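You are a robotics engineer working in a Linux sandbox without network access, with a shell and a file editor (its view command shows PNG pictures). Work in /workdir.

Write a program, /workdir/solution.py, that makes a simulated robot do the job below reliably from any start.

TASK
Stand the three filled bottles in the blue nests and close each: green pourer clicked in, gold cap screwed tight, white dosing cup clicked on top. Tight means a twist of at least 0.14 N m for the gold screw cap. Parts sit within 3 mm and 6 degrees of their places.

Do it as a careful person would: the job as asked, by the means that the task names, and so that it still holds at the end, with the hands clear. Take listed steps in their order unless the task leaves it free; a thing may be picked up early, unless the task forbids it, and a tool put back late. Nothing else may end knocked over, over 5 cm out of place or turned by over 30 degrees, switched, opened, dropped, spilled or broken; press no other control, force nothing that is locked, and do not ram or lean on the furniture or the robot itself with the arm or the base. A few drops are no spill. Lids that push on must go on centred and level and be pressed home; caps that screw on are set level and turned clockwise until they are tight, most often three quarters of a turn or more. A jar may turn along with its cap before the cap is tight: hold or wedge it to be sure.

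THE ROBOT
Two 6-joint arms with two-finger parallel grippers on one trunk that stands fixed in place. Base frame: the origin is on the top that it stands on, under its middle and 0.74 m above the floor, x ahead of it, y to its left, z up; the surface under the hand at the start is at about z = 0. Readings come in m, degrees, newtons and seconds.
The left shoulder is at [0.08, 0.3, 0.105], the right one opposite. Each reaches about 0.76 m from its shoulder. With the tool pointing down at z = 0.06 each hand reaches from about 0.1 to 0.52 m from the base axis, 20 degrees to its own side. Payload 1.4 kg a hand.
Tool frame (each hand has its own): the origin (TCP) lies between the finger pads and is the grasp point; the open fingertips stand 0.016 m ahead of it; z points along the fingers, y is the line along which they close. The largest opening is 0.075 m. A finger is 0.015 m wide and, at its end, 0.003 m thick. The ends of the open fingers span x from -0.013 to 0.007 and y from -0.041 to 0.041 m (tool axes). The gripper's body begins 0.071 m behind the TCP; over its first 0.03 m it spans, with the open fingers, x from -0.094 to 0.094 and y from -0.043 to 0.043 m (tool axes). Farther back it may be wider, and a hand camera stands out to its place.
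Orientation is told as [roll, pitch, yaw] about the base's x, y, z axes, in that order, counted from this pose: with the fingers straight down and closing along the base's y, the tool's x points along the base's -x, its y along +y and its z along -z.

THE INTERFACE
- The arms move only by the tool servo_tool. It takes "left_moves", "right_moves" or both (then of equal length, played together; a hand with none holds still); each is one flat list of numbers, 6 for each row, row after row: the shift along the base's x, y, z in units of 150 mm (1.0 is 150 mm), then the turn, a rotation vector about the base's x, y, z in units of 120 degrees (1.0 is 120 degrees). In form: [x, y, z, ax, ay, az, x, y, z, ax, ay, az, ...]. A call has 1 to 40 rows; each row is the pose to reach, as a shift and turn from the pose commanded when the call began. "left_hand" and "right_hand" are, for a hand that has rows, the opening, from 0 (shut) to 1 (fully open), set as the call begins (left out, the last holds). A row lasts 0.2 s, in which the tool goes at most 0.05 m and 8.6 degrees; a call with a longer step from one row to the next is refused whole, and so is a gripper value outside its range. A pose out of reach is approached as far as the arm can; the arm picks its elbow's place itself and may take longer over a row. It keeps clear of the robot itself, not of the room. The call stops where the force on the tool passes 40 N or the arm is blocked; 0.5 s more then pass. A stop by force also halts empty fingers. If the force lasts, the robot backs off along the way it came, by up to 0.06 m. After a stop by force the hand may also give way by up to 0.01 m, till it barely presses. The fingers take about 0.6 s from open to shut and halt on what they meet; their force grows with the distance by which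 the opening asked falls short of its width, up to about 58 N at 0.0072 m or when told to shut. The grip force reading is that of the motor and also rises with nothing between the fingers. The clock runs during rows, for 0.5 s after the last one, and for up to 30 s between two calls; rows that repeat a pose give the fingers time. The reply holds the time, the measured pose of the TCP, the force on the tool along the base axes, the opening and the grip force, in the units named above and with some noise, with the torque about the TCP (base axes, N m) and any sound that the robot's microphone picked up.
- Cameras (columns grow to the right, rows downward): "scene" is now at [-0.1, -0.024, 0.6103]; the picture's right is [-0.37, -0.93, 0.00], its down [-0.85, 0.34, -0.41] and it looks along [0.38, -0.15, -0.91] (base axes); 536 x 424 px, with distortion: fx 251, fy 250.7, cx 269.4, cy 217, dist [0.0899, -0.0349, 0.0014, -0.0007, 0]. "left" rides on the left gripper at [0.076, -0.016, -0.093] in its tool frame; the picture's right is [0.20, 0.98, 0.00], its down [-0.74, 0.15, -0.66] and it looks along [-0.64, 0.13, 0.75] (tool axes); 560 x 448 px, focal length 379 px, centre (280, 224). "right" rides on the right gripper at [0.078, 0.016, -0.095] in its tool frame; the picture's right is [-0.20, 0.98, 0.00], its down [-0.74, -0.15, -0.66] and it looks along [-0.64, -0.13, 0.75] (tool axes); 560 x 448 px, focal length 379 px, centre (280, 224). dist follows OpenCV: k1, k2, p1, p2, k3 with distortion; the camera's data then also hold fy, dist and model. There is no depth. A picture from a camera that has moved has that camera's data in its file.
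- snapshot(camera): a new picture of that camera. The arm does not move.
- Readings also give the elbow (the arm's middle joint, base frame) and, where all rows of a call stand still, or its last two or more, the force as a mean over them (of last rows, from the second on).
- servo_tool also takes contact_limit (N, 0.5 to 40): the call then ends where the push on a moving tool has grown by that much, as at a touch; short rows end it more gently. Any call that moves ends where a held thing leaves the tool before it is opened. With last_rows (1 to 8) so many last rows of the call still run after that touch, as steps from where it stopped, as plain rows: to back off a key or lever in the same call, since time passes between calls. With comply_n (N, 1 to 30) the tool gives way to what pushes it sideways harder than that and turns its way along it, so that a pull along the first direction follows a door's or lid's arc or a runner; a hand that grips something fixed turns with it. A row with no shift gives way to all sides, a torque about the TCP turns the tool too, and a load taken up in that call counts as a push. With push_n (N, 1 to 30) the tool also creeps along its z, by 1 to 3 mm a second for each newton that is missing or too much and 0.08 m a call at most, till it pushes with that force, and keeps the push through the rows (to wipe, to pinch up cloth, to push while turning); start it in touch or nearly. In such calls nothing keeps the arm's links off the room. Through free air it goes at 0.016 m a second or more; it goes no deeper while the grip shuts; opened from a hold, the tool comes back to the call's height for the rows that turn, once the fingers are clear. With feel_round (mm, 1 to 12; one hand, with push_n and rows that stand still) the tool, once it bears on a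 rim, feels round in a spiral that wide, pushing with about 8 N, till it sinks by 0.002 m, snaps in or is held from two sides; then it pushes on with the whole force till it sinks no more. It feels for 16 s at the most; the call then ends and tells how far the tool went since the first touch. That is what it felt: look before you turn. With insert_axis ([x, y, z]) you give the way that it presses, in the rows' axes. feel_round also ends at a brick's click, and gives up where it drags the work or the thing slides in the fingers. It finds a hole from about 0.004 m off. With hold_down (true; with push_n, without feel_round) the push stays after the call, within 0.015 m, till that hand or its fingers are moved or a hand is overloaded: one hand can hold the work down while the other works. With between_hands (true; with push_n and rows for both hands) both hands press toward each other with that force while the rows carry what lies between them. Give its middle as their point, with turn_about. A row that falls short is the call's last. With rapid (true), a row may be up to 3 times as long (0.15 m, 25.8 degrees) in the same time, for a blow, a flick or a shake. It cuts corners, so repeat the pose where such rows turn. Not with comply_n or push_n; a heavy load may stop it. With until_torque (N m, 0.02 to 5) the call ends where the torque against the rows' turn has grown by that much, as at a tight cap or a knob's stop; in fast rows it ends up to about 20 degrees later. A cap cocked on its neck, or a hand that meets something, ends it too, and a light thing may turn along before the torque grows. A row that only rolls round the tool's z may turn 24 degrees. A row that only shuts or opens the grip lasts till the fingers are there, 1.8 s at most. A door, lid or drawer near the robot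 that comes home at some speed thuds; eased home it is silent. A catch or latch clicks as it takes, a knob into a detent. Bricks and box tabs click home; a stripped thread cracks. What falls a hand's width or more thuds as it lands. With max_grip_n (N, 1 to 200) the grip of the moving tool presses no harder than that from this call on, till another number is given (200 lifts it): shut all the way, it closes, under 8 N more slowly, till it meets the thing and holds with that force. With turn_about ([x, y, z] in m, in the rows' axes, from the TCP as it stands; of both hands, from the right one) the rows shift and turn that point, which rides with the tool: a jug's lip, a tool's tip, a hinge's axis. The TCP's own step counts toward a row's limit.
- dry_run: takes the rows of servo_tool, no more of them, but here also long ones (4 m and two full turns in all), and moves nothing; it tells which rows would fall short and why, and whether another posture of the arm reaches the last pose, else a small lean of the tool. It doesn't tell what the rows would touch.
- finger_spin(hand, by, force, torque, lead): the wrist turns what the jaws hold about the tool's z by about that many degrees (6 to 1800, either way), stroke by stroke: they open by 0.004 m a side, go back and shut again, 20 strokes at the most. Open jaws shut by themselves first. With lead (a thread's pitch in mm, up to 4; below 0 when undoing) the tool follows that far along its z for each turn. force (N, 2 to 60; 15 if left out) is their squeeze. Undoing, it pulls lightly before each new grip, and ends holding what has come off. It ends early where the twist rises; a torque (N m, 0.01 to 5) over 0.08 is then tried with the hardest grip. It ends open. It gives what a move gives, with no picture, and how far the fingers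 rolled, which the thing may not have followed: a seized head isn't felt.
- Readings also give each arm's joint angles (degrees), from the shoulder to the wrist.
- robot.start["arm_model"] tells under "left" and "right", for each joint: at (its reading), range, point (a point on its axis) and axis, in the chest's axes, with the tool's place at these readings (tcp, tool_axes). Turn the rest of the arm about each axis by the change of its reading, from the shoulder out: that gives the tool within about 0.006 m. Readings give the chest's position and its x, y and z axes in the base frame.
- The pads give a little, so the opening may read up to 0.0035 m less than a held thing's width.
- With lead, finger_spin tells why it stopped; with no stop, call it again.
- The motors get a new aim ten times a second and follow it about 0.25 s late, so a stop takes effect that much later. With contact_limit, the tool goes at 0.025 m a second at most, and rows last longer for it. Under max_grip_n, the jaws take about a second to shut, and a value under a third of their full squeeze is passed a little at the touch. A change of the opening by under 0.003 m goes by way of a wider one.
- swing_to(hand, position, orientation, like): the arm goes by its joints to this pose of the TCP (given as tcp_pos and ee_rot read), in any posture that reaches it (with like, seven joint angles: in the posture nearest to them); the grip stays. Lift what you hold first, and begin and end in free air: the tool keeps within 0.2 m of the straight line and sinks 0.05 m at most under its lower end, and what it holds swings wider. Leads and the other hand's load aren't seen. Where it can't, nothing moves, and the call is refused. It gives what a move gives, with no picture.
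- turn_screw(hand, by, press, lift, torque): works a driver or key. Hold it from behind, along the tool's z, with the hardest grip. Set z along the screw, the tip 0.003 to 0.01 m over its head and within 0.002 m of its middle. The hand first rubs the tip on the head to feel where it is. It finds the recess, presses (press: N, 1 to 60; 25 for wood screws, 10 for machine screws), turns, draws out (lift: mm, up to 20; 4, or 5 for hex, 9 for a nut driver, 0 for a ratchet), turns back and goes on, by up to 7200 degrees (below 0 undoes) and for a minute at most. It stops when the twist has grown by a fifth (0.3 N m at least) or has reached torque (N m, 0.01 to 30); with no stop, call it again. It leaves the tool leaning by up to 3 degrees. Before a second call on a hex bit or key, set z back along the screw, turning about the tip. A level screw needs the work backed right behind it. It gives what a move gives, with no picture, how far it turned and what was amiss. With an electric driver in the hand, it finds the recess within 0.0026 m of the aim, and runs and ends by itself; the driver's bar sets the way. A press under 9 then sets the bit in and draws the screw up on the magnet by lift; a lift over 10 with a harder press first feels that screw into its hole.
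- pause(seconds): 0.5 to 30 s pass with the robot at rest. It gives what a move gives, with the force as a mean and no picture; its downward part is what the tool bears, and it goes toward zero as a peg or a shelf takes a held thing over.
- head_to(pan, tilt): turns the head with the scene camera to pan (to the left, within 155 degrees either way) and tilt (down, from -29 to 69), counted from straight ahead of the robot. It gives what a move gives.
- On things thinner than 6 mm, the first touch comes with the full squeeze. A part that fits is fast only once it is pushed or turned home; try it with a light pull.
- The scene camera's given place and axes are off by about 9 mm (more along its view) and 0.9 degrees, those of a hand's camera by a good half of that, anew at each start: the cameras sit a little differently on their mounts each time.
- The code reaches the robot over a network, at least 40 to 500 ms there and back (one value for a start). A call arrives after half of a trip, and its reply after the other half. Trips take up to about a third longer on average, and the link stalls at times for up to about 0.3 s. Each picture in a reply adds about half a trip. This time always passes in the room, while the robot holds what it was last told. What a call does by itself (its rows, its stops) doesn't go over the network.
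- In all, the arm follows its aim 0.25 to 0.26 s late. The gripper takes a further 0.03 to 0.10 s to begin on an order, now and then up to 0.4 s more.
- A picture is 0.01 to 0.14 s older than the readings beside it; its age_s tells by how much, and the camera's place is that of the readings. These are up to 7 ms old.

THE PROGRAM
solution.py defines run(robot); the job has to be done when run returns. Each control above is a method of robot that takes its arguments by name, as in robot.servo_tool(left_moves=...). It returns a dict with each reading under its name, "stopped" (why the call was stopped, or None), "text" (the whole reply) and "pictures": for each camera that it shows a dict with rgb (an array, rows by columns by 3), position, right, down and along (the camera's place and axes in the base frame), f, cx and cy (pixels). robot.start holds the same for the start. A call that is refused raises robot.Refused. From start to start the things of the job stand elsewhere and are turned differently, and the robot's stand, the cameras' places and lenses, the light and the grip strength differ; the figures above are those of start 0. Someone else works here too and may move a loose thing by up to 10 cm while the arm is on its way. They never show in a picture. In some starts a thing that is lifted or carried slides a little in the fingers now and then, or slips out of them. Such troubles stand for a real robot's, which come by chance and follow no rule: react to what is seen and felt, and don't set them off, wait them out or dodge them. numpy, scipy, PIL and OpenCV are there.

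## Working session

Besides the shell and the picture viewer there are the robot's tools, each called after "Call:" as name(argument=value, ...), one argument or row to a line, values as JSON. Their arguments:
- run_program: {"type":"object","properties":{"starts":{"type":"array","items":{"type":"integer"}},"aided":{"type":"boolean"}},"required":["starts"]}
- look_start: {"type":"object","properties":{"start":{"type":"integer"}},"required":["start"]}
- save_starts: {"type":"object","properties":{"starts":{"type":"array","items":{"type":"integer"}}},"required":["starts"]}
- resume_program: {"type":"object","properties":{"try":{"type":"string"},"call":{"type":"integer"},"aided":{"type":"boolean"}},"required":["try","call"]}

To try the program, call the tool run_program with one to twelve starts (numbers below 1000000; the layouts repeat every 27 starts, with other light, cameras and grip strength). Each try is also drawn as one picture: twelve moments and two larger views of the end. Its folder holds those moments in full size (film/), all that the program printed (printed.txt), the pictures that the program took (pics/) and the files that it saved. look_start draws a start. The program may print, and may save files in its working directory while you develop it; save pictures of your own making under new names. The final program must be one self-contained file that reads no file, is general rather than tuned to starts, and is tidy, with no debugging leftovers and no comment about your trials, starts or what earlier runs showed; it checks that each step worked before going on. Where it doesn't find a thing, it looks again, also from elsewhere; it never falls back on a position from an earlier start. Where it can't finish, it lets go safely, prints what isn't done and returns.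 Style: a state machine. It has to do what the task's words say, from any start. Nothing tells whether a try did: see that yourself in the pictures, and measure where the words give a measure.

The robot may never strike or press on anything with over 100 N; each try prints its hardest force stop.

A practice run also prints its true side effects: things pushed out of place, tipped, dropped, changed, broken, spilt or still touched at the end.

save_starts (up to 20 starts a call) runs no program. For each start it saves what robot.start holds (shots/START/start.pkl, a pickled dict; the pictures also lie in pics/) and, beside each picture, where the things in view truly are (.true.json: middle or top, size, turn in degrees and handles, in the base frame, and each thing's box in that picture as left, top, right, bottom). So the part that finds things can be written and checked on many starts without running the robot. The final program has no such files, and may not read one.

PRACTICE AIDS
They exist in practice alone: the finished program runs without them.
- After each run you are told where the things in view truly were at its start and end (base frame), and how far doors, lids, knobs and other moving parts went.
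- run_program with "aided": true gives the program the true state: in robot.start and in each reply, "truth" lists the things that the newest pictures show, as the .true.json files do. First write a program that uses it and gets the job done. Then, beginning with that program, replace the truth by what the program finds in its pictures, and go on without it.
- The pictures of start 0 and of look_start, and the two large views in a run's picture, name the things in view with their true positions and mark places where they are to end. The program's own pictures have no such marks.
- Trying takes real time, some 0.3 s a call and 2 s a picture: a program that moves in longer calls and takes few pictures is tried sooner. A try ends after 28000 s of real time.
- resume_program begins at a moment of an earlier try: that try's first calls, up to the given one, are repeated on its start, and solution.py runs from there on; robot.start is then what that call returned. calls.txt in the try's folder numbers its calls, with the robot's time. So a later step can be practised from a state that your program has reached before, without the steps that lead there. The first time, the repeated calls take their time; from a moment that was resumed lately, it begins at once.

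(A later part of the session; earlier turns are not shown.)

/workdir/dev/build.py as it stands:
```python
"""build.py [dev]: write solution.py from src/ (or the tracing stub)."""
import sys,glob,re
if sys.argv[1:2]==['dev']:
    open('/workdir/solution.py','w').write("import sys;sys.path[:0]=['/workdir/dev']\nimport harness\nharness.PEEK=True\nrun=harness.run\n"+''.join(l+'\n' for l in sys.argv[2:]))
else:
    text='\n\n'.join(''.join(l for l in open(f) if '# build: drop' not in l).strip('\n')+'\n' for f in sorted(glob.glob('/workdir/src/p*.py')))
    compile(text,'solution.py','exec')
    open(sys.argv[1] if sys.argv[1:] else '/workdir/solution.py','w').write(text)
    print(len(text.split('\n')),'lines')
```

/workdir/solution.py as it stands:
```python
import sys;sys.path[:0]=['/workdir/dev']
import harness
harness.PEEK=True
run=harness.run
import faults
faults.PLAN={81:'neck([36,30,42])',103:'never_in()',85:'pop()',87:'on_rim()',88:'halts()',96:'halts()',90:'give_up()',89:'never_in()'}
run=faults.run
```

```bash
cd /workdir; cat src/p4_arm.py
```

```text
from p3_calib import *  # build: drop


# ---------------------------------------------------------------- moving

FULL_OPENING, EMPTY_OPENING = 0.075, 0.012
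RING, CRUISE = 0.2, 0.17  # radius and height at which the hand swings round its base


class Halt(Exception):
    """A move ended early or could not be made."""


class Arm:
    """One arm. Poses are true ones, as the calibration has them; joint vectors are the motors' readings."""

    def __init__(self, robot, hand):
        self.robot, self.hand, self.chain = robot, hand, Chain(hand)
        self.calibration = Calibration(self.chain, hand, robot.start)
        self.clicks = 0  # clicks heard, less the pops of parts that came loose again
        self.read(robot.start)
        self.aim, self.trim = self.q, np.zeros(6)

    def read(self, reply):
        self.q = self.chain.joints(*read_pose(reply, self.hand))
        self.opening = reply[self.hand + "_opening"]
        self.wrench = np.r_[reply[self.hand + "_wrist_force"], reply[self.hand + "_wrist_torque"]]
        sounds = " ".join(re.findall(r"heard:.*", reply.get("text", "")))
        self.clicks += sounds.count("snap") + sounds.count("click") - sounds.count("pop")

    @property
    def pose(self):
        return self.calibration.tool(self.q)

    def snapshot(self):
        data = self.robot.snapshot(camera=self.hand)["pictures"][self.hand]
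        picture = Picture(data)
        picture.q = self.calibration.joints_of(data)
        self.calibration.hide_fingers(picture, self.opening)
        return picture

    def rows(self, path):
        (start, facing), (places, rots) = self.chain.pose(self.aim), self.chain.pose(np.asarray(path))
        rows = np.c_[(places - start) / 0.15, turn_between(rots, facing) / rad(120)]
        return {self.hand + "_moves": rows.ravel().tolist()}

    def paced(self, path, step, angle):
        """How many steps of this length or angle each point of a path of joint vectors lies from its start."""
        places, rots = self.chain.pose(path)
        turns = norm(turn_between(rots[1:], rots[:-1]), axis=1)
        return np.r_[0, np.cumsum(np.maximum(norm(np.diff(places, axis=0), axis=1) / step, turns / angle) + 1e-9)]

    def play(self, path, step=0.03):
        """Go through the joint vectors, easing in and out, at most step metres a row."""
        path = finer(np.vstack([self.aim, path]))
        if not np.isfinite(path).all():
            raise Halt("a pose is out of reach")
        marks = self.paced(path, step, rad(8))
        pieces = int(marks[-1] / 25) + 1
        ease = np.linspace(0, 1, int(1.5 * marks[-1] / pieces) + 2)[1:]
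        for piece in range(pieces):
            rows = along(path, marks, (piece + ease ** 2 * (3 - 2 * ease)) * marks[-1] / pieces)
            self.send(np.vstack([rows, rows[-1]]))

    def send(self, path, **options):
        """One call. A stop leaves the aim where the tool is; a row out of reach leaves it as near as it came."""
        try:
            reply = self.robot.servo_tool(**self.rows(path), **options)
        except self.robot.Refused as refusal:
            raise Halt(str(refusal)) from refusal
        self.read(reply)
        before, self.aim = np.vstack([self.aim, path]), path[-1]
        if reply["stopped"]:
            self.aim, self.trim = self.q, np.zeros(6)
            raise Halt(reply["stopped"])
        short = re.search(r"out of reach.*?\(row (\d+):.*?short by ([\d.]+) m and ([\d.]+)", reply["text"])
        if short:
            ends = before[int(short[1]) - 1:][:2]
            missed = max(float(short[2]) / 0.004, float(short[3])) / self.paced(ends, 0.004, rad(1))[-1]
            self.aim = ends[1] + (ends[0] - ends[1]) * min(missed, 1)
            if self.paced(np.array([self.aim, path[-1]]), 0.012, rad(6))[-1] > 1:
                raise Halt("a pose is out of reach")

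    def grip(self, opening, force=None):
        options = {self.hand + "_hand": min(opening / FULL_OPENING, 1.0)}
        if force:
            options["max_grip_n"] = force
        self.send([self.aim] * (6 if force else 3), **options)

    def allowed(self, path):
        """Which of at most 40 joint vectors the robot would reach, going through them in turn."""
        path = np.asarray(path)
        reached = np.cumprod(within_limits(path, rad(0.8))) > 0
        if reached.any():
            try:
                text = self.robot.dry_run(**self.rows(path[reached]))["text"]
            except self.robot.Refused:
                return reached & False
            for rows in re.findall(r"fall short: rows? ([\d, ]+)", text):
                reached[[int(row) - 1 for row in re.findall(r"\d+", rows)]] = False
        return reached

    def first_refused(self, path):
        """The first joint vector on the way through a path that the robot would not reach, or None."""
        path = finer(np.vstack([self.aim, path]))
        marks = self.paced(path, 0.02, rad(10))
        rows = along(path, marks, np.linspace(0, marks[-1], min(int(marks[-1]) + 3, 41))[1:])
        return next(iter(rows[~self.allowed(rows)]), None)

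    def travel(self, legs, step=0.03):
        """Play free moves; where the arm comes to rest then tells what it has really been told."""
        self.trim = np.zeros(6)
        for leg in legs:
            self.play(leg, step)
            self.aim = self.aim + 0.3 * (self.q - self.aim)

    def loaded(self, tcp, rot, force):
        """The aim at which the soft joints hold the tool in this pose and press with this force."""
        q = self.calibration.joints_for(tcp, rot)
        return q + self.trim + self.chain.jacobian(q)[:, :3] @ force / JOINT_STIFFNESS

    def move(self, tcp, rot, force=(0, 0, 0), step=0.01):
        self.play([self.loaded(tcp, rot, force)], step)

    def settle(self, tcp, rot, tolerance=0.0005):
        """Move to a pose in free air, and trim the aim until the readings agree with it."""
        self.move(tcp, rot)
        for _ in range(3):
            if norm((self.pose[0] - tcp) * [1, 1, 0.5]) < tolerance:
                return
            self.correct(tcp, rot)
            self.move(tcp, rot)

    def correct(self, tcp, rot):
        self.trim = np.clip(self.trim + self.calibration.joints_for(tcp, rot) - self.q, -rad(2), rad(2))

    def reach(self, tcp, rot, most_lean=0.0):
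        """Joints for poses, the tool leaning outward as little as it must; NaN where that isn't enough."""
        tcp, rot = np.asarray(tcp), np.asarray(rot)
        swing = about(2, self.chain.bearing(tcp)[1])
        best = np.full(np.broadcast_shapes(tcp.shape[:-1], rot.shape[:-2]) + (6,), np.nan)
        for lean in np.arange(most_lean, -1e-9, -rad(2)):
            q = self.calibration.joints_for(tcp, swing @ about(1, -lean) @ np.swapaxes(swing, -1, -2) @ rot)
            best = np.where(within_limits(q)[..., None], q, best)
        return best


def finer(path, angle=rad(3)):
    counts = np.nan_to_num(np.abs(np.diff(path, axis=0)).max(1) / angle).astype(int) + 1
    return np.vstack([path[:1]] + [np.linspace(a, b, n + 1)[1:] for a, b, n in zip(path, path[1:], counts)])


def along(path, marks, wanted):
    return np.stack([np.interp(wanted, marks, joint) for joint in path.T], -1)


# ---------------------------------------------------------------- keeping clear

# Spheres (x, y, z, radius) in the right tool's axes; for the fingers, y counts from the pad's face.
FINGER_SPHERES = np.array([(1, 2, 11, 6), (-1, 3, -4, 9), (-8, 7, -24, 15), (-17, 12, -52, 22)]) * 1e-3
HAND_SPHERES = np.array([(x, y, -96, 26) for x in (-74, -44, -14) for y in (-24, 24)]
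                        + [(82, 16, -100, 24), (40, 10, -110, 24), (-44, 0, -130, 38), (-44, 0, -170, 38)]) * 1e-3
MAST_FOOT, MAST_TOP, MAST_RADIUS = np.array([0.043, 0.0, 0.0]), np.array([-0.205, 0.0, 0.6]), 0.02
LANDMARKS = np.array([(0, 0, 0), (80, 0, -90), (-90, 0, -90)]) * 1e-3  # points that tell two poses of a hand apart


class Planner:
    """Finds ways for an arm among upright cylinders, each (x, y, radius, top), and past the robot's mast."""

    def __init__(self, arm, cylinders, opening, load=()):
        self.arm, self.chain, self.refused = arm, arm.chain, []
        fixed = [(0, 0, 0.048, 0.06), (*(self.chain.base[:2] * [1, -1]), 0.07, 0.45)]
        self.cylinders = np.array(list(cylinders) + fixed)
        fingers = [(FINGER_SPHERES + [0, opening / 2, 0, 0]) * [1, side, 1, 1] for side in (1, -1)]
        self.spheres = np.vstack([*fingers, HAND_SPHERES * [1, -self.chain.side, 1, 1], np.reshape(load, (-1, 4))])

    def clearance(self, path):
        """The least gap along a path of joint vectors; -1 if a part of it is out of reach."""
        return self.gaps(finer(np.asarray(path), rad(2))).min() if np.isfinite(path).all() else -1.0

    def gaps(self, q):
        """For each joint vector, the gap to the things, to the mast, and to poses that the robot has refused."""
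        tcp, rot = self.arm.calibration.tool(q)
        (_, elbow, wrist, centre), frames = self.chain.links(q + self.arm.calibration.error(q))
        links = [elbow * share + wrist * (1 - share) for share in np.linspace(0, 1, 6)] + [centre + 0.064 * frames[2][..., 0]]
        centres = np.concatenate([tcp[:, None] + self.spheres[:, :3] @ np.swapaxes(rot, 1, 2), np.stack(links, 1)], 1)
        radii = np.r_[self.spheres[:, 3], np.full(len(links), 0.036)]
        aside = norm(centres[..., None, :2] - self.cylinders[:, :2], axis=-1) - self.cylinders[:, 2]
        over = centres[..., 2:] - self.cylinders[:, 3]
        things = np.hypot(np.maximum(aside, 0), np.maximum(over, 0)).min(-1)
        mast = norm(np.cross(centres - MAST_FOOT, unit(MAST_TOP - MAST_FOOT)), axis=-1) - MAST_RADIUS
        gaps = (np.minimum(things, mast) - radii).min(-1)
        if self.refused:
            apart = norm(self.landmarks(q)[:, None] - self.landmarks(np.array(self.refused)), axis=-1)
            gaps = np.minimum(gaps, apart.max(-1).min(-1) - 0.01)
        return gaps

    def landmarks(self, q):
        tcp, rot = self.chain.pose(q)
        return tcp[:, None] + LANDMARKS @ np.swapaxes(rot, 1, 2)

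    def waypoints(self, ends, pitch):
        """Joints of places at about cruising height: all round the arm's base, and in a fan out to each end."""
        spots = list(product((0.15, 0.18, RING, 0.24), rad(np.arange(-135, 136, 15)), [CRUISE], rad([-90, -45, 0, 45, 90])))
        for tcp, rot in zip(*self.arm.calibration.tool(ends)):
            radius, azimuth = self.chain.bearing(tcp)
            turns = [wrap(yaw_of(rot) - azimuth), *rad([-90, 0, 90])]
            radii = [radius, radius + 0.02] + list(np.arange(RING, radius - 0.02, 0.04))
            spots += product(radii, azimuth + rad(np.arange(-30, 31, 10)), (CRUISE, CRUISE - 0.025), turns)
        radius, azimuth, height, turned = np.array(spots).T
        q = self.arm.reach(self.chain.polar(radius, azimuth, height), tool_down(azimuth + turned, pitch), rad(16))
        return q[np.isfinite(q[:, 0])]

    def route(self, goal, then=(), pitch=0.0):
        """Joint vectors that lead to the goal's with as much room as there is, such that the robot will go along
        them and on through then; or None."""
        ends = np.array([self.arm.q, goal])
        nodes = np.vstack([ends, self.waypoints(ends, pitch)])
        for _ in range(6):
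            gaps, way = self.gaps(nodes), None
            for wanted in (0.016, 0.005):
                if way is None:
                    usable = (gaps > wanted) | (np.arange(len(nodes)) < 2)
                    way = self.shortest(nodes[usable], np.minimum(gaps[usable] - 0.003, wanted))
            if way is None:
                break
            refused = self.arm.first_refused([*way, *then])
            if refused is None:
                return way
            ending = self.landmarks(finer(np.array([goal, *then])))
            if norm(ending - self.landmarks(refused[None]), axis=-1).max(-1).min() < 0.02:
                break
            self.refused.append(refused)
        return None

    def shortest(self, nodes, needed):
        """A* from node 0 to node 1. Long swings are made near the base, where nothing tall and unmapped stands."""
        places = self.arm.calibration.tool(nodes)[0]
        radius, azimuth = self.chain.bearing(places)

        def effort(a):
            return norm(places - places[a], axis=1) + 0.04 * np.abs(nodes[:, 5] - nodes[a, 5])

        ahead, came, queue = 1.8 * effort(1), {}, [(0.0, 0.0, 0, 0)]
        for _ in range(1500):
            while queue and queue[0][3] in came:
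                heapq.heappop(queue)
            if not queue:
                break
            _, spent, before, node = heapq.heappop(queue)
            if node and self.clearance(nodes[[before, node]]) < min(needed[before], needed[node]):
                continue
            came[node] = before
            if node == 1:
                way = [1]
                while came[way[0]]:
                    way.insert(0, came[way[0]])
                return nodes[way]
            outer = np.maximum(radius, radius[node])
            low = np.maximum(CRUISE - 0.02 - np.minimum(places[:, 2], places[node, 2]), 0)
            cost = spent + effort(node) + 0.03 + 25 * low * norm((places - places[node])[:, :2], axis=1)
            for other in np.flatnonzero((outer < 0.245) | (outer * np.abs(azimuth - azimuth[node]) < 0.12)):
                if other not in came:
                    heapq.heappush(queue, (cost[other] + ahead[other], cost[other], node, other))
        return None
```

```bash
cd /workdir; cat src/p1_kin.py src/p3_calib.py
```

```text
"""Stand three bottles in their nests and close each with pourer, screw cap and dosing cup."""
import heapq
import re
from contextlib import suppress
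from functools import cached_property
from itertools import product

import cv2
import numpy as np
from scipy.optimize import least_squares
from scipy.spatial.transform import Rotation

rad, deg, norm = np.radians, np.degrees, np.linalg.norm
UP = np.array([0.0, 0.0, 1.0])


# ---------------------------------------------------------------- arm geometry
# Joint vectors are (azimuth, shoulder, elbow, wrist pitch, wrist yaw, roll), alike for both arms.

TOOL_DOWN = np.diag([-1.0, 1.0, -1.0])
SHOULDER, UPPER_ARM, FOREARM, WRIST_LINK = (0.02, 0.105), 0.264, (0.245, 0.06), 0.074
WRIST_TO_TCP = np.array([0.044, 0.0, 0.1662])
JOINT_LOW, JOINT_HIGH = rad([-145, -86, -86, -176, -86, -115]), rad([145, 116, 83, -3, 86, 115])
JOINT_STIFFNESS = np.array([80.0, 80.0, 80.0, 10.0, 10.0, 10.0])


def turn(vector):
    return Rotation.from_rotvec(vector).as_matrix()


def turn_between(new, old):
    return Rotation.from_matrix(new @ np.swapaxes(old, -1, -2)).as_rotvec()


def about(axis, angle):
    """Rotation matrices about base axis 0, 1 or 2, for any array of angles."""
    angle = np.asarray(angle, float)
    i, j = (axis + 1) % 3, (axis + 2) % 3
    out = np.zeros(angle.shape + (3, 3))
    out[..., axis, axis] = 1
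    out[..., i, i] = out[..., j, j] = np.cos(angle)
    out[..., j, i] = np.sin(angle)
    out[..., i, j] = -np.sin(angle)
    return out


def tool_down(yaw, pitch=0.0):
    """Fingers down; a negative pitch swings the tips away from the hand camera."""
    return about(2, yaw) @ about(1, pitch) @ TOOL_DOWN


def yaw_of(rot):
    return np.arctan2(-rot[0, 1], rot[1, 1])


def apply(rot, vector):
    return (rot @ np.asarray(vector, float)[..., None])[..., 0]


def unit(vector):
    return vector / norm(vector, axis=-1, keepdims=True)


def wrap(angle):
    return (angle + np.pi) % (2 * np.pi) - np.pi


class Chain:
    """Kinematics of one arm; all methods take single poses or arrays of them."""

    def __init__(self, hand):
        self.side = 1 if hand == "left" else -1
        self.base = np.array([0.06, 0.3 * self.side, 0.0])

    def links(self, q):
        """Shoulder, elbow, wrist pitch joint, wrist centre, and the frames of the links after them."""
        swing = about(2, q[..., 0])
        frames = [swing @ about(1, q[..., 1:n].sum(-1)) for n in (2, 3, 4)]
        frames.append(frames[2] @ about(0, q[..., 4]) @ about(2, q[..., 5]) @ TOOL_DOWN)
        points = [self.base + swing @ [SHOULDER[0], 0, SHOULDER[1]]]
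        for frame, link in zip(frames, ([0, 0, UPPER_ARM], [FOREARM[0], 0, FOREARM[1]], [0, 0, -WRIST_LINK])):
            points.append(points[-1] + frame @ link)
        return points, frames

    def pose(self, q):
        points, frames = self.links(q)
        return points[3] + frames[3] @ WRIST_TO_TCP, frames[3]

    def joints(self, position, rot):
        """Inverse kinematics; NaN where the arm is too short."""
        wrist = position - rot @ WRIST_TO_TCP - self.base
        azimuth = np.arctan2(wrist[..., 1], wrist[..., 0])
        local = about(2, -azimuth) @ rot @ TOOL_DOWN
        pitch = np.arctan2(local[..., 0, 2], local[..., 2, 2])
        yaw = -np.arcsin(np.clip(local[..., 1, 2], -1, 1))
        roll = np.arctan2(local[..., 1, 0], local[..., 1, 1])
        out = np.hypot(wrist[..., 0], wrist[..., 1]) + WRIST_LINK * np.sin(pitch) - SHOULDER[0]
        up = wrist[..., 2] + WRIST_LINK * np.cos(pitch) - SHOULDER[1]
        fore = np.hypot(*FOREARM)
        cosine = (out ** 2 + up ** 2 - UPPER_ARM ** 2 - fore ** 2) / (2 * UPPER_ARM * fore)
        bend = np.arccos(np.where(np.abs(cosine) <= 1, cosine, np.nan))
        shoulder = np.arctan2(out, up) - np.arctan2(fore * np.sin(bend), UPPER_ARM + fore * np.cos(bend))
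        elbow = bend - np.arctan2(*FOREARM)
        return np.stack([azimuth, shoulder, elbow, pitch - shoulder - elbow, yaw, roll], -1)

    def jacobian(self, q):
        """Rows: the TCP's shift and turn for a unit turn of each joint."""
        points, frames = self.links(q)
        tcp = points[3] + frames[3] @ WRIST_TO_TCP
        axes = np.array([UP] + [frames[0][:, 1]] * 3 + [frames[2][:, 0], -frames[3][:, 2]])
        return np.c_[np.cross(axes, tcp - np.array([self.base] + points + points[3:])), axes]

    def polar(self, radius, azimuth, height):
        return self.base + np.stack([radius * np.cos(azimuth), radius * np.sin(azimuth), height], -1)

    def bearing(self, point):
        offset = np.asarray(point)[..., :2] - self.base[:2]
        return norm(offset, axis=-1), np.arctan2(offset[..., 1], offset[..., 0])


def within_limits(q, slack=0.0):
    return np.all((q >= JOINT_LOW - slack) & (q <= JOINT_HIGH + slack), axis=-1)
from p2_vision import *  # build: drop


# ---------------------------------------------------------------- calibration and map

def camera_pose(data):
    left, _, right = np.linalg.svd(np.stack([data["right"], data["down"], data["along"]], 1))
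    return np.array(data["position"], float), left @ right


def read_pose(reply, hand):
    rot = Rotation.from_euler("xyz", reply[hand + "_ee_rot"], degrees=True).as_matrix()
    return np.array(reply[hand + "_tcp_pos"], float), rot @ TOOL_DOWN


class Calibration:
    """How the true hand and its camera differ from what the motors report.

    Values: six joint offsets, four sags under gravity, the camera's turn and shift on its mount, and the
    arm's height over the bench."""

    SPREAD = np.r_[rad([0.05, 2, 2, 2, 2, 2]), rad([1, 1, 1, 1]), rad([0.7] * 3), [0.005] * 3, 0.002]

    def __init__(self, chain, hand, start):
        self.chain = chain
        tcp, tool = read_pose(start, hand)
        place, axes = camera_pose(start["pictures"][hand])
        self.given_place, self.given_axes = tool.T @ (place - tcp), tool.T @ axes
        self.values = np.zeros(len(self.SPREAD))
        self.tips = []

    def joints_of(self, data):
        """The joint readings at which a picture was taken."""
        place, axes = camera_pose(data)
        tool = axes @ self.given_axes.T
        return self.chain.joints(place - tool @ self.given_place, tool)

    def mount(self, values=None):
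        values = self.values if values is None else values
        return self.given_place + values[13:16], turn(values[10:13]) @ self.given_axes

    def error(self, q, values=None):
        values = self.values if values is None else values
        upper, fore, hand = np.sin(q[..., 1]), np.cos(q[..., 1:3].sum(-1)) - 0.8, np.sin(q[..., 1:4].sum(-1))
        error = np.zeros_like(q) + values[:6]
        error[..., 1] += values[6] * upper + values[7] * fore
        error[..., 2] += values[8] * fore
        error[..., 3] += values[9] * hand
        return error

    def tool(self, q, values=None):
        values = self.values if values is None else values
        tcp, rot = self.chain.pose(q + self.error(q, values))
        return tcp + UP * values[16], rot

    def camera(self, q, values=None):
        (tcp, rot), (place, axes) = self.tool(q, values), self.mount(values)
        return tcp + rot @ place, rot @ axes

    def joints_for(self, tcp, rot):
        """The joint readings at which the hand truly has this pose."""
        true = self.chain.joints(tcp - UP * self.values[16], rot)
        return true - self.error(true - self.error(true))

    def to_camera(self, points, values=None):
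        place, axes = self.mount(values)
        return (points - place) @ axes

    def tip_errors(self, values):
        """How far, in units of their noise, the fingertips are seen from where they should be."""
        if not self.tips:
            return np.zeros(0)
        points = self.to_camera(np.array([point for point, _ in self.tips]), values)
        return ((points[:, :2] / points[:, 2:] - [ray[:2] for _, ray in self.tips]) / 0.0008).ravel()

    def adjust(self, things):
        """Fit the values and the things' places to all their sightings; returns each sighting's misfit."""
        fits = [fit for thing in things for fit in thing.fits]
        which = np.repeat(np.arange(len(things)), [len(thing.fits) for thing in things])
        q = np.array([fit.picture.q for fit in fits])
        seen = np.array([fit.middle for fit in fits])
        roots = np.linalg.inv(np.linalg.cholesky(np.array([fit.spread for fit in fits])))
        raised = np.outer([fit.shape.middle for fit in fits], UP)
        feet, floors = np.array([thing.foot for thing in things]), np.array([thing.shape.floor for thing in things])
        count = len(self.values)

        def errors(values):
            place, axes = self.camera(q, values)
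            whiten = roots @ np.swapaxes(axes, 1, 2)
            return apply(whiten, feet[which] + raised - place) - apply(roots, seen), whiten

        for softness in (1e3, 1e2, 9, 9, 9):
            error, whiten = errors(self.values)
            tips = self.tip_errors(self.values)
            nudged = self.values + 1e-6 * np.eye(count)
            slopes = np.zeros((len(which), 3, count + feet.size))
            slopes[..., :count] = np.stack([(errors(values)[0] - error) / 1e-6 for values in nudged], -1)
            for axis in range(3):
                slopes[np.arange(len(which)), :, count + 3 * which + axis] = whiten[..., axis]
            weight = 1 / np.sqrt(1 + np.sum(error ** 2, 1) / softness)
            slopes = (slopes * weight[:, None, None]).reshape(-1, slopes.shape[-1])
            tip_slopes = np.stack([(self.tip_errors(values) - tips) / 1e-6 for values in nudged], -1)
            lift = feet[:, 2] - floors
            firmness = np.c_[np.ones((len(feet), 2)), 1 / (0.0003 ** 2 + lift ** 2 / softness)].ravel()
            firmness = np.r_[self.SPREAD ** -2, firmness]
            normal = slopes.T @ slopes + np.diag(firmness)
            pull = slopes.T @ (error * weight[:, None]).ravel() + firmness * np.r_[self.values, np.outer(lift, UP).ravel()]
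            normal[:count, :count] += tip_slopes.T @ tip_slopes
            pull[:count] += tip_slopes.T @ tips
            step = np.linalg.solve(normal, -pull)
            self.values = self.values + step[:count]
            feet = feet + step[count:].reshape(-1, 3)
        for thing, foot in zip(things, feet):
            thing.foot = foot
        return norm(errors(self.values)[0], axis=1)

    def learn_mount(self, pictures, opening):
        """Place the camera on the hand by the two fingertips, which stay put while the background changes."""
        grey = np.median([picture.rgb.mean(2, np.float32) for picture in pictures], 0)
        for side in (1, -1):
            point = (FINGERTIP + [0, opening / 2, 0]) * [1, side, 1]
            pixel = find_fingertip(grey, pictures[0].project(self.to_camera(point)))
            if pixel is not None:
                self.tips.append((point, pictures[0].rays(pixel)))
        self.values = least_squares(lambda values: np.r_[self.tip_errors(values), values / self.SPREAD],
                                    self.values, x_scale=self.SPREAD).x

    def hide_fingers(self, picture, opening):
        fingers = [self.to_camera((piece + [0, opening / 2, 0]) * [1, side, 1]) for piece in FINGER for side in (1, -1)]
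        picture.hidden = picture.covered(fingers, 3)
        picture.hidden[int(0.89 * picture.size[1]):] = 1

    def place_of(self, fit, floor=None):
        """The foot of a fitted shape in the base frame; with a floor, the likeliest place on that."""
        place, axes = self.camera(fit.picture.q)
        foot = place + axes @ fit.middle - UP * fit.shape.middle
        if floor is None:
            return foot
        column = axes @ fit.spread @ axes[2]
        return foot + column * (floor - foot[2]) / column[2]

    def locate(self, picture, shape, foot, aside, above, hidden=None, lean=1e-5):
        """The fit of an upright shape that stands within these distances of a spot; above = 0 fixes its height."""
        place, axes = self.camera(picture.q)
        spans = (axes * [[aside], [aside], [above]])[:3 if above else 2]
        rough = scan(picture, shape, (foot - place) @ axes, axes[2], spans, hidden)
        return Fit(picture, shape, rough, axes[2], hidden, level=not above, lean=lean)

    def stands(self, fit, slack):
        """Whether the fit's size agrees, within a share of its distance, with a thing on its usual floor."""
        return fit.good() and norm(self.place_of(fit) - self.place_of(fit, fit.shape.floor)) < slack * norm(fit.middle)

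    def detect(self, picture, slack):
        """Fits of the upright things in a picture; where two claim the same spot, the better one."""
        place, axes = self.camera(picture.q)
        fits = [Fit(picture, shape, foot, axes[2], reaches=(6, 4, 2.5, 2))
                for shape in SHAPES.values() for foot in notice(picture, shape, axes[2], place[2], shape.floor)]
        kept = []
        for fit in sorted(fits, key=lambda fit: -fit.match):
            apart = [norm(unit(fit.middle) - unit(other.middle)) * norm(fit.middle) for other in kept]
            if self.stands(fit, slack) and min(apart, default=1) > 0.012:
                kept.append(fit)
        return kept


class Thing:
    """Something that stands on the bench or in the tray, with the fits that tell where."""

    def __init__(self, shape, foot):
        self.shape, self.kind, self.foot = shape, shape.kind, foot
        self.fits, self.doubt, self.gone = [], 0, False
        self.stack, self.unfastened = [], False  # of a nest: the parts fitted, and whether one more sits loose on them


def gather(calibration, fits, things, gate):
    """Add each fit to the thing that it shows, or to a new one."""
    for fit in fits:
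        foot = calibration.place_of(fit, fit.shape.floor)
        near = [thing for thing in things
                if thing.kind == fit.shape.kind and not thing.gone and norm((thing.foot - foot)[:2]) < gate]
        if not near:
            near = [Thing(fit.shape, foot)]
            things += near
        min(near, key=lambda thing: norm(thing.foot - foot)).fits.append(fit)


def map_out(calibration, pictures):
    """Calibrate the arm on a series of overlapping pictures, and return the things that they show."""
    things, fits = [], []
    for picture in pictures:
        found = calibration.detect(picture, 0.15)
        picture.release()
        fits.append(found)
        gather(calibration, [fit for fit in found if fit.match > 0.75], things, 0.025)
        if any(len(thing.fits) > 1 for thing in things):
            calibration.adjust(things)
    for slack, gate in ((0.08, 0.018), (0.06, 0.012)):
        things = []
        for picture, found in zip(pictures, fits):
            up = calibration.camera(picture.q)[1][2]
            found[:] = [Fit(picture, fit.shape, fit.foot, up, reaches=(3, 2)) for fit in found]
            picture.release()
            gather(calibration, [fit for fit in found if calibration.stands(fit, slack)], things, gate)
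        if things:
            calibration.adjust(things)
    return things
```

```bash
cd /workdir; cat src/p2_vision.py; cat dev/harness.py; cat dev/summ.py
```

```text
from p1_kin import *  # build: drop


# ---------------------------------------------------------------- the things

class Shape:
    """A turned part. Profiles are (radius, height) in mm: convex pieces give its outline, and core the stretch by
    whose tint it is known. Rims are rings on its wall, each with the sign of the change of shade above it."""

    def __init__(self, kind, pieces, core, tint, contrast, rims=(), floor=0.0, bulk=None):
        self.kind, self.tint, self.contrast, self.floor = kind, tint, contrast, floor * 1e-3
        self.pieces = [np.array(piece) * 1e-3 for piece in pieces]
        self.bulk = [np.array(piece) * 1e-3 for piece in bulk or pieces]
        self.rims = [(np.array([[radius, z]]) * 1e-3, sign) for radius, z, sign in rims]
        self.core = np.array(core) * 1e-3
        self.middle = self.core[:, 1].mean()
        self.radius, self.height = np.concatenate(self.bulk).max(0)


NECK, SHOULDER_SLOPE = [(11.65, 75), (11.55, 92.9)], [(17.75, 66.6), (16.95, 69.1), (15.45, 72.1), (11.2, 75)]
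BOTTLE_LOOKS = ("bottle", [NECK, SHOULDER_SLOPE], [(17.5, 66), (11.5, 93)], 0.85, 0.45)
BOTTLE_BULK = [NECK, [(17.5, 0)] + SHOULDER_SLOPE]
POURER_HEAD, POURER_PLUG = [(10.5, 8.5), (10.65, 16.8), (9.9, 17.7)], [(7.55, 0), (8.5, 1.5), (8.8, 9)]
SHAPES = {shape.kind: shape for shape in (
    Shape("nest", [[(27.8, 7.1), (27.85, 32.15)]], [(28, 30), (28, 32)], 0.14, 0.16),
    Shape(*BOTTLE_LOOKS, bulk=BOTTLE_BULK),
    Shape("pourer", [POURER_HEAD, POURER_PLUG], [(9, 1), (10.5, 18)], 0.08, 0.12, floor=4),
    Shape("cap", [[(14.25, 0.6), (14.2, 22.65), (12.8, 23.5)]], [(14, 1), (13.7, 23)], 0.012, 0.05, floor=4),
    Shape("cup", [[(18, -0.3), (16.8, 24), (15.75, 25.3)]], [(16.7, 18), (16.7, 25)], -0.25, 0.15,
          rims=[(16.85, 24.2, 1)], floor=4))}
CLOSE_SHAPES = dict(
    SHAPES, bottle=Shape(*BOTTLE_LOOKS, rims=[(17.75, 6, -1)], bulk=BOTTLE_BULK),
    cup=Shape("cup", [[(18, -0.3), (16.8, 24), (15.75, 25.3)]], [(16.7, 18), (16.7, 25)], -0.7, 0.15,
              rims=[(17.45, 8, 1), (17.35, 16, 1), (16.85, 24.2, 1)], floor=4))
MOUNTED_SHAPES = dict(CLOSE_SHAPES, bottle=SHAPES["bottle"],
                      pourer=Shape("pourer", [POURER_HEAD], [(10.5, 9), (10.5, 18)], 0.08, 0.12))
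SHOULDER_RING = Shape("bottle", [NECK, SHOULDER_SLOPE], [(19.5, 66), (19.5, 68)], 0.6, 0.45)
CIRCLE = np.stack([np.cos(np.arange(64) * np.pi / 32), np.sin(np.arange(64) * np.pi / 32)], -1)

# The gripper in tool axes; finger points count y from the pad's face.
FINGERTIP = np.array([6.7, 1.4, 16.0]) * 1e-3
FINGER = [np.array(piece) * 1e-3 for piece in (
    [(6.7, 0, 16), (6.7, 3, 16), (-4, 0, 16), (-4, 3, 16), (8.2, 7, -12), (8.2, 0, -12), (-20, 0, -12)],
    [(8.2, 7, -12), (8.2, 0, -12), (-20, 0, -12), (8, 22.5, -48.7), (8, 27, -72), (9, 0, -72), (-55, 0, -72)])]


def axes_round(axis):
    first = unit(np.cross(axis, [1.0, 0, 0] if abs(axis[0]) < 0.8 else [0, 1.0, 0]))
    return np.stack([first, np.cross(axis, first), axis])


class Picture:
    """One hand camera picture. Points are in the camera's axes unless said otherwise."""

    def __init__(self, data):
        self.rgb = np.array(data["rgb"], np.uint8)
        self.focal, self.centre = data["f"], np.array([data["cx"], data["cy"]])
        self.size = np.array(self.rgb.shape[1::-1])
        self.hidden = np.zeros(self.rgb.shape[:2], np.uint8)
        self.gradients = {}

    def release(self):
        """Drop the images derived from the picture; they are worked out again if they are needed."""
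        self.gradients = {}
        for name in ("balanced", "tints"):
            self.__dict__.pop(name, None)

    def project(self, points):
        return points[..., :2] / np.maximum(points[..., 2:], 1e-3) * self.focal + self.centre

    def rays(self, pixels):
        flat = (np.asarray(pixels, float) - self.centre) / self.focal
        return np.concatenate([flat, np.ones_like(flat[..., :1])], -1)

    def sample(self, image, pixels):
        grid = (pixels - 0.5).astype(np.float32)
        return cv2.remap(image, grid[..., 0], grid[..., 1], cv2.INTER_LINEAR, borderMode=cv2.BORDER_REPLICATE)

    def shows(self, pixels, hidden=None):
        inside = np.all((pixels > 2) & (pixels < self.size - 2), -1)
        index = np.clip(pixels, 0, self.size - 1).astype(int)
        return inside & ((self.hidden if hidden is None else hidden)[index[..., 1], index[..., 0]] == 0)

    def covered(self, bodies, margin=2):
        """The hidden mask with the convex hulls of some sets of points added."""
        mask = np.zeros_like(self.hidden)
        for points in bodies:
            hull = cv2.convexHull(np.clip(self.project(points) - 0.5, -4e3, 4e3).astype(np.float32))
            cv2.fillConvexPoly(mask, np.round(hull * 8).astype(np.int32), 1, shift=3)
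        disc = cv2.getStructuringElement(cv2.MORPH_ELLIPSE, (2 * margin + 1,) * 2)
        return self.hidden | cv2.dilate(mask, disc)

    @cached_property
    def balanced(self):
        """The colours with the bench's grey taken as 1."""
        pixels = self.rgb[::4, ::4][self.hidden[::4, ::4] == 0].astype(np.float32)
        level = pixels.mean(1)
        plain = (level >= np.median(level)) & (np.ptp(pixels, axis=1) < 0.45 * level)
        return self.rgb / np.maximum(np.median(pixels[plain] if plain.sum() > 50 else pixels, 0), 10)

    @cached_property
    def tints(self):
        """For each kind, an image that is high on things of that kind."""
        red, green, blue = cv2.split(cv2.GaussianBlur(self.balanced, (0, 0), 0.8))
        total = red + green + blue + 0.3
        return {"nest": (blue - np.maximum(red, 0.8 * green)) * 1.5 / total,
                "pourer": (green - np.maximum(red, blue)) * 2 / total,
                "cap": (np.minimum(red, green) - blue) * 2 / total,
                "bottle": -np.log(blue + 0.12) + 3 * np.clip((red - green) / total, -0.1, 0.1),
                "cup": np.log(np.minimum(np.minimum(red, green), blue) + 0.1)}

    def shade(self, kind):
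        """An image in which a clear edge of a thing of that kind steps up by about 1 a pixel toward the thing."""
        red, green, blue = cv2.split(self.balanced)
        if kind == "cap":
            return 80 * (np.minimum(red, green) - blue) / (red + green + blue + 0.5)
        if kind == "bottle":
            return -10 * (green ** 2.2 + blue ** 2.2)
        weights = {"nest": (-14, 0, 12), "pourer": (-21, 36, -15), "cup": (12, 10, 6)}[kind]
        return self.balanced @ np.array(weights, np.float32)

    def steps(self, kind, pixels, normals, signs):
        """How steeply the shade changes across the normals: in the sense of the signs, or either way for 0."""
        if kind not in self.gradients:
            shade = cv2.GaussianBlur(self.shade(kind), (0, 0), 0.7)
            self.gradients[kind] = np.stack(np.gradient(shade)[::-1], -1)
            if kind == "bottle":  # dark glass before dark things shows only faint edges
                self.gradients[kind] *= np.clip(4 / (0.1 - cv2.blur(cv2.erode(shade, np.ones((9, 9))), (5, 5))), 1, 4)[..., None]
        rise = -np.sum(self.sample(self.gradients[kind], pixels) * normals, -1)
        return np.where(signs == 0, np.abs(rise), signs * rise)

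    def edges(self, kind, pixels, normals, signs, reach, hidden):
        """Distance along each normal to the nearest strong edge, and that edge's strength."""
        marks = np.arange(-reach - 0.5, reach + 0.51, 0.5)
        normals, along = normals[:, None], normals[:, None, ::-1] * [-1, 1]
        line = pixels[:, None] + marks[:, None] * normals
        slope = sum(self.steps(kind, line + k * along, normals, signs[:, None]) for k in (-1, 0, 1)) / 3
        rows = np.arange(len(slope))
        peak = np.argmax((slope * np.exp(-0.5 * (marks / (0.9 * reach)) ** 2))[:, 1:-1], 1) + 1
        for _ in range(2):
            uphill = (slope[rows, peak + 1] > slope[rows, peak]) * 1 - (slope[rows, peak - 1] > slope[rows, peak])
            peak = np.clip(peak + uphill, 1, len(marks) - 2)
        before, best, after = (slope[rows, peak + k] for k in (-1, 0, 1))
        offset = marks[peak] + 0.25 * np.clip((before - after) / np.minimum(before - 2 * best + after, -1e-6), -2, 2)
        return offset, np.clip(best, 0, 1) * self.shows(pixels + offset[:, None] * normals[:, 0], hidden)


def solid(piece, foot, axis):
    """Points on a turned profile that stands at foot."""
    rings = np.concatenate([np.c_[CIRCLE * radius, np.full(len(CIRCLE), z)] for radius, z in piece])
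    return foot + rings @ axes_round(axis)


def outline(picture, shape, foot, axis):
    """Points, about 2.5 pixels apart, where the shape shows an edge, with their normals in the picture and signs."""
    loops = []
    for piece in shape.pieces + [ring for ring, _ in shape.rims]:
        corners = solid(piece, foot, axis)
        corners = corners[cv2.convexHull(picture.project(corners).astype(np.float32), returnPoints=False)[:, 0]]
        pixels = picture.project(corners)
        sides = np.roll(pixels, -1, 0) - pixels
        lengths = norm(sides, axis=1) + 1e-9
        normals = sides[:, ::-1] * [1, -1] / lengths[:, None]
        normals *= np.sign(np.sum(normals * (pixels - pixels.mean(0))))
        ends = np.r_[0, np.cumsum(lengths)]
        marks = np.linspace(0, ends[-1], int(np.clip(ends[-1] / 2.5, 20, 160)), endpoint=False)
        side = np.searchsorted(ends, marks, "right") - 1
        share = ((marks - ends[side]) / lengths[side])[:, None]
        points = corners[side] * (1 - share) + np.roll(corners, -1, 0)[side] * share
        loops.append((points, normals[side], normals, np.sum(pixels * normals, 1)))
    signs = [int(shape.kind != "cup")] * len(shape.pieces) + [sign for _, sign in shape.rims]
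    kept = []
    for i, (points, normals, _, _) in enumerate(loops):
        if i < len(shape.pieces):
            outside = [(picture.project(points) @ other[2].T - other[3]).max(1) for other in loops[:len(shape.pieces)]]
            keep = np.all([gap > (j < i) for j, gap in enumerate(outside) if j != i] + [points[:, 2] > 0], 0)
        else:
            keep = np.sum(unit(points - points.mean(0)) * unit(np.cross(axis, np.cross(axis, points))), 1) > 0.45
        kept.append((points[keep], normals[keep], np.full(keep.sum(), signs[i])))
    return [np.concatenate(column) for column in zip(*kept)]


def scan(picture, shape, foot, axis, spans, hidden=None):
    """The foot at which the outline meets the most edges, among shifts of up to plus or minus each span."""
    points, normals, signs = outline(picture, shape, foot, axis)
    if len(points) < 8:
        return foot
    step = 1.3 * norm(foot + axis * shape.middle) / picture.focal
    shares = [np.linspace(-1, 1, 2 * int(norm(span) / step) + 3) for span in spans]
    shares = np.stack(np.meshgrid(*shares), -1).reshape(-1, len(spans))
    scores = []
    for shifts in np.array_split(shares @ spans, len(shares) // 2000 + 1):
        pixels = picture.project((points[::2] + shifts[:, None]).astype(np.float32))
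        visible = picture.shows(pixels, hidden)
        strength = np.clip(picture.steps(shape.kind, pixels, normals[::2], signs[::2]), -1, 1)
        scores.append(np.sum(strength * visible, 1) / (visible.sum(1) + 0.1 * len(points)))
    return foot + shares[np.argmax(np.concatenate(scores) - 0.01 * norm(shares, axis=1))] @ spans


class Fit:
    """A shape fitted to the edges in a picture: its foot and axis, how well they are known, and the match.

    If level, the foot keeps its height along the axis; lean is about how far the axis may be off."""

    def __init__(self, picture, shape, foot, axis, hidden=None, reaches=(2.5, 2, 2), level=False, lean=1e-5):
        prior = np.diag([0.03 ** -2] * 3 + [lean ** -2] * 3)
        prior[:3, :3] += level * np.outer(axis, axis) / 2e-5 ** 2
        self.picture, self.shape, self.foot, self.axis = picture, shape, foot, axis
        self.match = self.seen = 0.0
        moved = np.zeros(6)
        for reach in reaches:
            points, normals, signs = outline(picture, shape, self.foot, self.axis)
            if len(points) < 8 or self.middle[2] < 0.04:
                self.match = 0.0
                return
            pixels = picture.project(points)
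            offset, strength = picture.edges(shape.kind, pixels, normals, signs, reach, hidden)
            slopes = np.c_[normals, -np.sum(normals * points[:, :2] / points[:, 2:], 1)] * picture.focal / points[:, 2:]
            slopes = np.c_[slopes, np.cross(points - self.foot, slopes)]
            shift = np.zeros(6)
            for scale in (reach / 2, reach / 3, reach / 3):
                weight = strength / (1 + ((offset - slopes @ shift) / scale) ** 2) ** 2
                information = slopes.T @ (slopes * weight[:, None])
                shift = np.linalg.solve(information + prior, slopes.T @ (weight * offset) - prior @ moved)
            moved += shift
            self.foot, self.axis, self.information = foot + moved[:3], turn(moved[3:]) @ axis, information[:3, :3] + np.eye(3)
            visible = picture.shows(pixels, hidden)
            hits = (np.abs(offset - slopes @ shift) < 0.9) * np.minimum(2 * strength, 1)
            self.seen, self.match = visible.mean(), np.sum(hits * visible) / max(visible.sum(), 1)
        inside = picture.project(solid(shape.core * [0.8, 1], self.foot, self.axis))
        inside = inside[picture.shows(inside, hidden)]
        if len(inside) < 8 or np.median(picture.sample(picture.tints[shape.kind], inside[None])) < shape.tint:
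            self.match = 0.0

    @property
    def middle(self):
        return self.foot + self.axis * self.shape.middle

    @property
    def spread(self):
        """The covariance of the place; the distance, read from the size, is the least sure."""
        return (np.linalg.inv(self.information) + np.eye(3) * (0.0012 * norm(self.middle)) ** 2
                + np.outer(self.middle, self.middle) * 0.012 ** 2)

    def good(self, seen=0.5):
        return self.match > 0.62 and self.seen > seen


def notice(picture, shape, up, height, floor):
    """Rough feet of upright things of one kind on a level plane, best first, found by their colour.

    up is the vertical in camera axes and height the camera's height; floor is that of the plane."""
    tint = picture.tints[shape.kind]
    level = axes_round(up)
    pixels = np.stack(np.meshgrid(np.arange(1.5, picture.size[0], 3), np.arange(1.5, picture.size[1], 3)), -1).reshape(-1, 2)
    busy = cv2.dilate(tint, np.ones((9, 9))) - cv2.blur(tint, (101, 101))
    rays = picture.rays(pixels)
    fall = -rays @ up
    keep = (fall > 0.3) & (picture.sample(busy, pixels[None])[0] > 0.4 * shape.contrast if len(pixels) < 32000 else True)
    drop = height - floor - shape.middle
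    middles = (rays[keep] * (drop / fall[keep])[:, None]) @ level[:2].T
    if drop < 0.03 or not len(middles):
        return []
    spokes = CIRCLE[::3]
    scales = drop / (height - floor - shape.core[:, 1])
    extent = middles @ spokes.T * scales[:, None, None] + (shape.core[:, 0] * scales)[:, None, None]
    ring = extent.argmax(0)
    centres, radii = middles[:, None] * scales[ring][..., None], (shape.core[:, 0] * scales)[ring][..., None]
    inner, outer = (picture.project((centres + radii * k * spokes) @ level[:2] - drop * up) for k in (0.78, 1.25))
    visible = picture.shows(inner) & picture.shows(outer)
    step = np.clip((picture.sample(tint, inner) - picture.sample(tint, outer)) / shape.contrast, -1, 1)
    score = np.sum(step * visible, 1) / np.maximum(visible.sum(1), 0.7 * len(spokes))
    score += 0.05 * np.mean(visible * np.abs(step), 1)
    feet = []
    while len(feet) < 8 and score.max() > 0.5:
        best = middles[score.argmax()]
        near = norm(middles - best, axis=1) < 1.5 * shape.radius
        top = near & (score > score.max() - 0.05)
        feet.append(middles[top].mean(0) @ level[:2] - (height - floor) * up)
        score[near] = 0
    return feet


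def find_fingertip(grey, guess):
    """The topmost point of the dark finger near a guessed pixel, or None."""
    left, top = np.maximum(np.round(guess).astype(int) - 50, 0)
    window = cv2.resize(cv2.GaussianBlur(grey, (0, 0), 0.7)[top:top + 120, left:left + 100], None, fx=4, fy=4)
    dark = window < (np.percentile(window, 4) + np.percentile(window, 70)) / 2
    count, labels = cv2.connectedComponents(dark.astype(np.uint8))
    if count < 2 or not labels[-1].any():
        return None
    rows, columns = np.nonzero(labels == np.bincount(labels[-1])[1:].argmax() + 1)
    if rows.min() == 0:
        return None
    return np.array([(columns[rows < rows.min() + 10].mean() + 0.5) / 4 + left, rows.min() / 4 + top])
"""Practice harness: runs src/ with tracing and a recorder."""
import sys,traceback,re;sys.path[:0]=['/workdir/dev','/workdir/src']
import numpy as np,p5_job as J
from p5_job import *
from rec import Rec,Replay,things
np.set_printoptions(precision=1,suppress=True,linewidth=200)
LOG=open('trace.txt','w');R=None
def truth_near(job,word,p):
    for n,kw,d in R.log[::-1]:
        T=[t for t in things(d) if word in t['name']]
        if n=='snapshot':
            if not T:return ''
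            t=min(T,key=lambda t:norm(np.array(t['centre'])-p));return f"T[{word} {t['centre']} yaw{t['yaw']:.0f} tilt{t['tilt']} z{t['foot_top_z'][0]}]"
    return ''
W=dict(bottle='amber',pourer='pourer',cap='gold',cup='dosing')
def trace(job,what,*a):
    if what=='gauge':
        G[0]=a[0];return
    arm=job.arm;tcp,rot=arm.pose;t=next((d['time_s'] for n,kw,d in R.log[::-1] if 'time_s' in d),0);o=''
    if callable(what) and what.__name__=='choose':R.dump()
    if callable(what): o=f"== {what.__name__} {job.part.name if job.part else ''} tcp{tcp*1e3} "+' '.join(f'{k}{len(job.loose(k))}' for k in W)
    elif what=='target': o=f"  target {a[0].shape.kind} m{a[0].match:.2f} s{a[0].seen:.2f} rel nest {(a[1]-job.nest.foot)*1e3}"
    elif what in('grasp','gripped'):
        f=a[0];c=job.calibration;o=f"  {what} m{f.match:.2f} s{f.seen:.2f} moved {(c.place_of(f)-a[1])*1e3} in tool {(c.place_of(f)-tcp)@rot*1e3} op {arm.opening} yaw {deg(job.yaw-arm.chain.bearing(tcp)[1]):.0f} pitch {deg(job.pitch):.0f} r {arm.chain.bearing(tcp)[0]:.3f}"
    elif what=='align': o=f"  align m{G[0].match:.2f} err {(a[0]-tcp)@rot*1e3} held {job.held.in_tool()[0]*1e3} ax{deg(job.held.in_tool()[1][:2])} yaw {deg(job.yaw-arm.chain.bearing(tcp)[1]):.0f} r {arm.chain.bearing(tcp)[0]:.3f} z {job.held.height*1e3:.1f} "+truth_near(job,W[job.part.kind],tcp)
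    elif what in('lower','wiggled','pressed'):
        f=(tcp+rot@job.held.in_tool()[0] if job.held else tcp)-a[1];o=f"  {what} {a[0]*1e3:.1f} foot {f[2]*1e3:.1f} off{(f@tool_down(job.yaw))[:2]*1e3} F{arm.wrench[:3]} snaps {arm.clicks}"
    elif what=='mounted': o=f"  mounted m{a[0].match:.2f} {(a[1]-a[2])*1e3} own {(job.calibration.place_of(a[0])-a[2])*1e3} "+truth_near(job,W[job.part.kind],a[1])
    elif what=='range': o=f"  range {deg(np.array(a)-arm.chain.bearing(tcp)[1])}"
    elif what=='turned':
        o=f"  turned side {a[0]} yaw {deg(job.yaw):.0f} Tz {arm.wrench[5]:.2f} F{arm.wrench[:3]@rot} off {(tcp-job.spot)@tool_down(job.yaw)*1e3} op {arm.opening}"
        if R.start.get('truth') and PEEK:
            R.snapshot(camera=arm.hand);R.log[-1][1]['peek']=1;g,b=(nearest(w,tcp) for w in('gold','amber'))
            if g and b:o+=f" T rel {(b['yaw']-g['yaw'])%360:.0f} bottle {b['yaw']:.0f} tilt {b['tilt']} z {g['foot_top_z'][0]}"
    else: o=f"  {what} {a}"
    print(f'{len(R.log)-1:4d} {t:5.0f} {o}',file=LOG,flush=True)
G=[None]
def nearest(word,p):
    return min([t for t in things(R.log[-1][2]) if word in t['name']],key=lambda t:norm(np.array(t['centre'])-p),default=None)
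PEEK=False;REPLAY=None
J.trace=trace
def run(robot):
    global R
    R=Replay(robot,*REPLAY) if REPLAY else Rec(robot)
    import builtins
    def both(*a,**k): builtins.print(*a,**k);builtins.print('!!',*a,file=LOG,flush=True)
    J.print=both
    try: J.run(R)
    except Exception: both(traceback.format_exc()[-1200:])
    for i,(n,kw,d) in enumerate(R.log):
        for l in d.get('text','').split('\n'):
            if l.startswith('heard') and l!='heard: snap': both('call',i,l)
    R.dump()
"""compact summary of traces: python summ.py 023"""
import sys,glob,re,os,pickle
for d in sorted(sum((glob.glob(f'/workdir/runs/{a}*') for a in sys.argv[1:]),[])):
    if not os.path.exists(d+'/trace.txt'):continue
    L=open(d+'/trace.txt').read().split('\n');o='';turns=[];rel=None;kind='';notes=[]
    for l in L:
        m=re.search(r'== (\w+) (\w*)',l)
        if m:
            st,k=m.groups();k=dict(bottle='B',pourer='P',screw='C',dosing='D').get(k,'')
            if st=='pick':
                o+=' '+k;rel=None
                if k=='C':turns.append(0)
            o+=dict(search='[search]',set_down='[down]',recover='[rec]',press_home='[poke]').get(st,'');first=True
        elif ' gripped ' in l:
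            p=re.search(r'pitch (-?\d+)',l)[1];o+='' if p in('0','-0') else f'({p})'
        elif ' wiggled ' in l:o+='w'
        elif ' align ' in l:
            if not first and not prev_align:o+='^'
            first=False
        elif ' turned ' in l:
            m=re.search(r'T rel (\d+)',l)
            if m:
                r=int(m[1])
                if rel is not None:turns[-1]+=(r-rel+45)%360-45
                rel=r
            if 'side 9' in l:o+='s'
        elif ' halt ' in l:o+='T'
        elif l.startswith('!!') or l.startswith('  File') or 'Error' in l:notes.append(l[:170])
        if ' target ' not in l:prev_align=' align ' in l
    print(os.path.basename(d),re.sub(r's{4,}',lambda m:f's{len(m[0])}',o),'turn',turns if any(turns) else '','net clicks',sum(x.count('snap')-x.count('pop') for n,kw,r in pickle.load(open(d+'/rec.pkl','rb')) for x in re.findall('heard:.*',r.get('text',''))))
    for n in notes[:8]+notes[8:][-1:]:
        if 'All three' not in n:print('    ',n)
```

```bash
cd /workdir; python dev/build.py dev; cat solution.py; df -h /workdir | tail -1; du -sh runs
```

```text
import sys;sys.path[:0]=['/workdir/dev']
import harness
harness.PEEK=True
run=harness.run
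/dev/vda        252G  4.7G   77G   6% /
3.1G	runs
```

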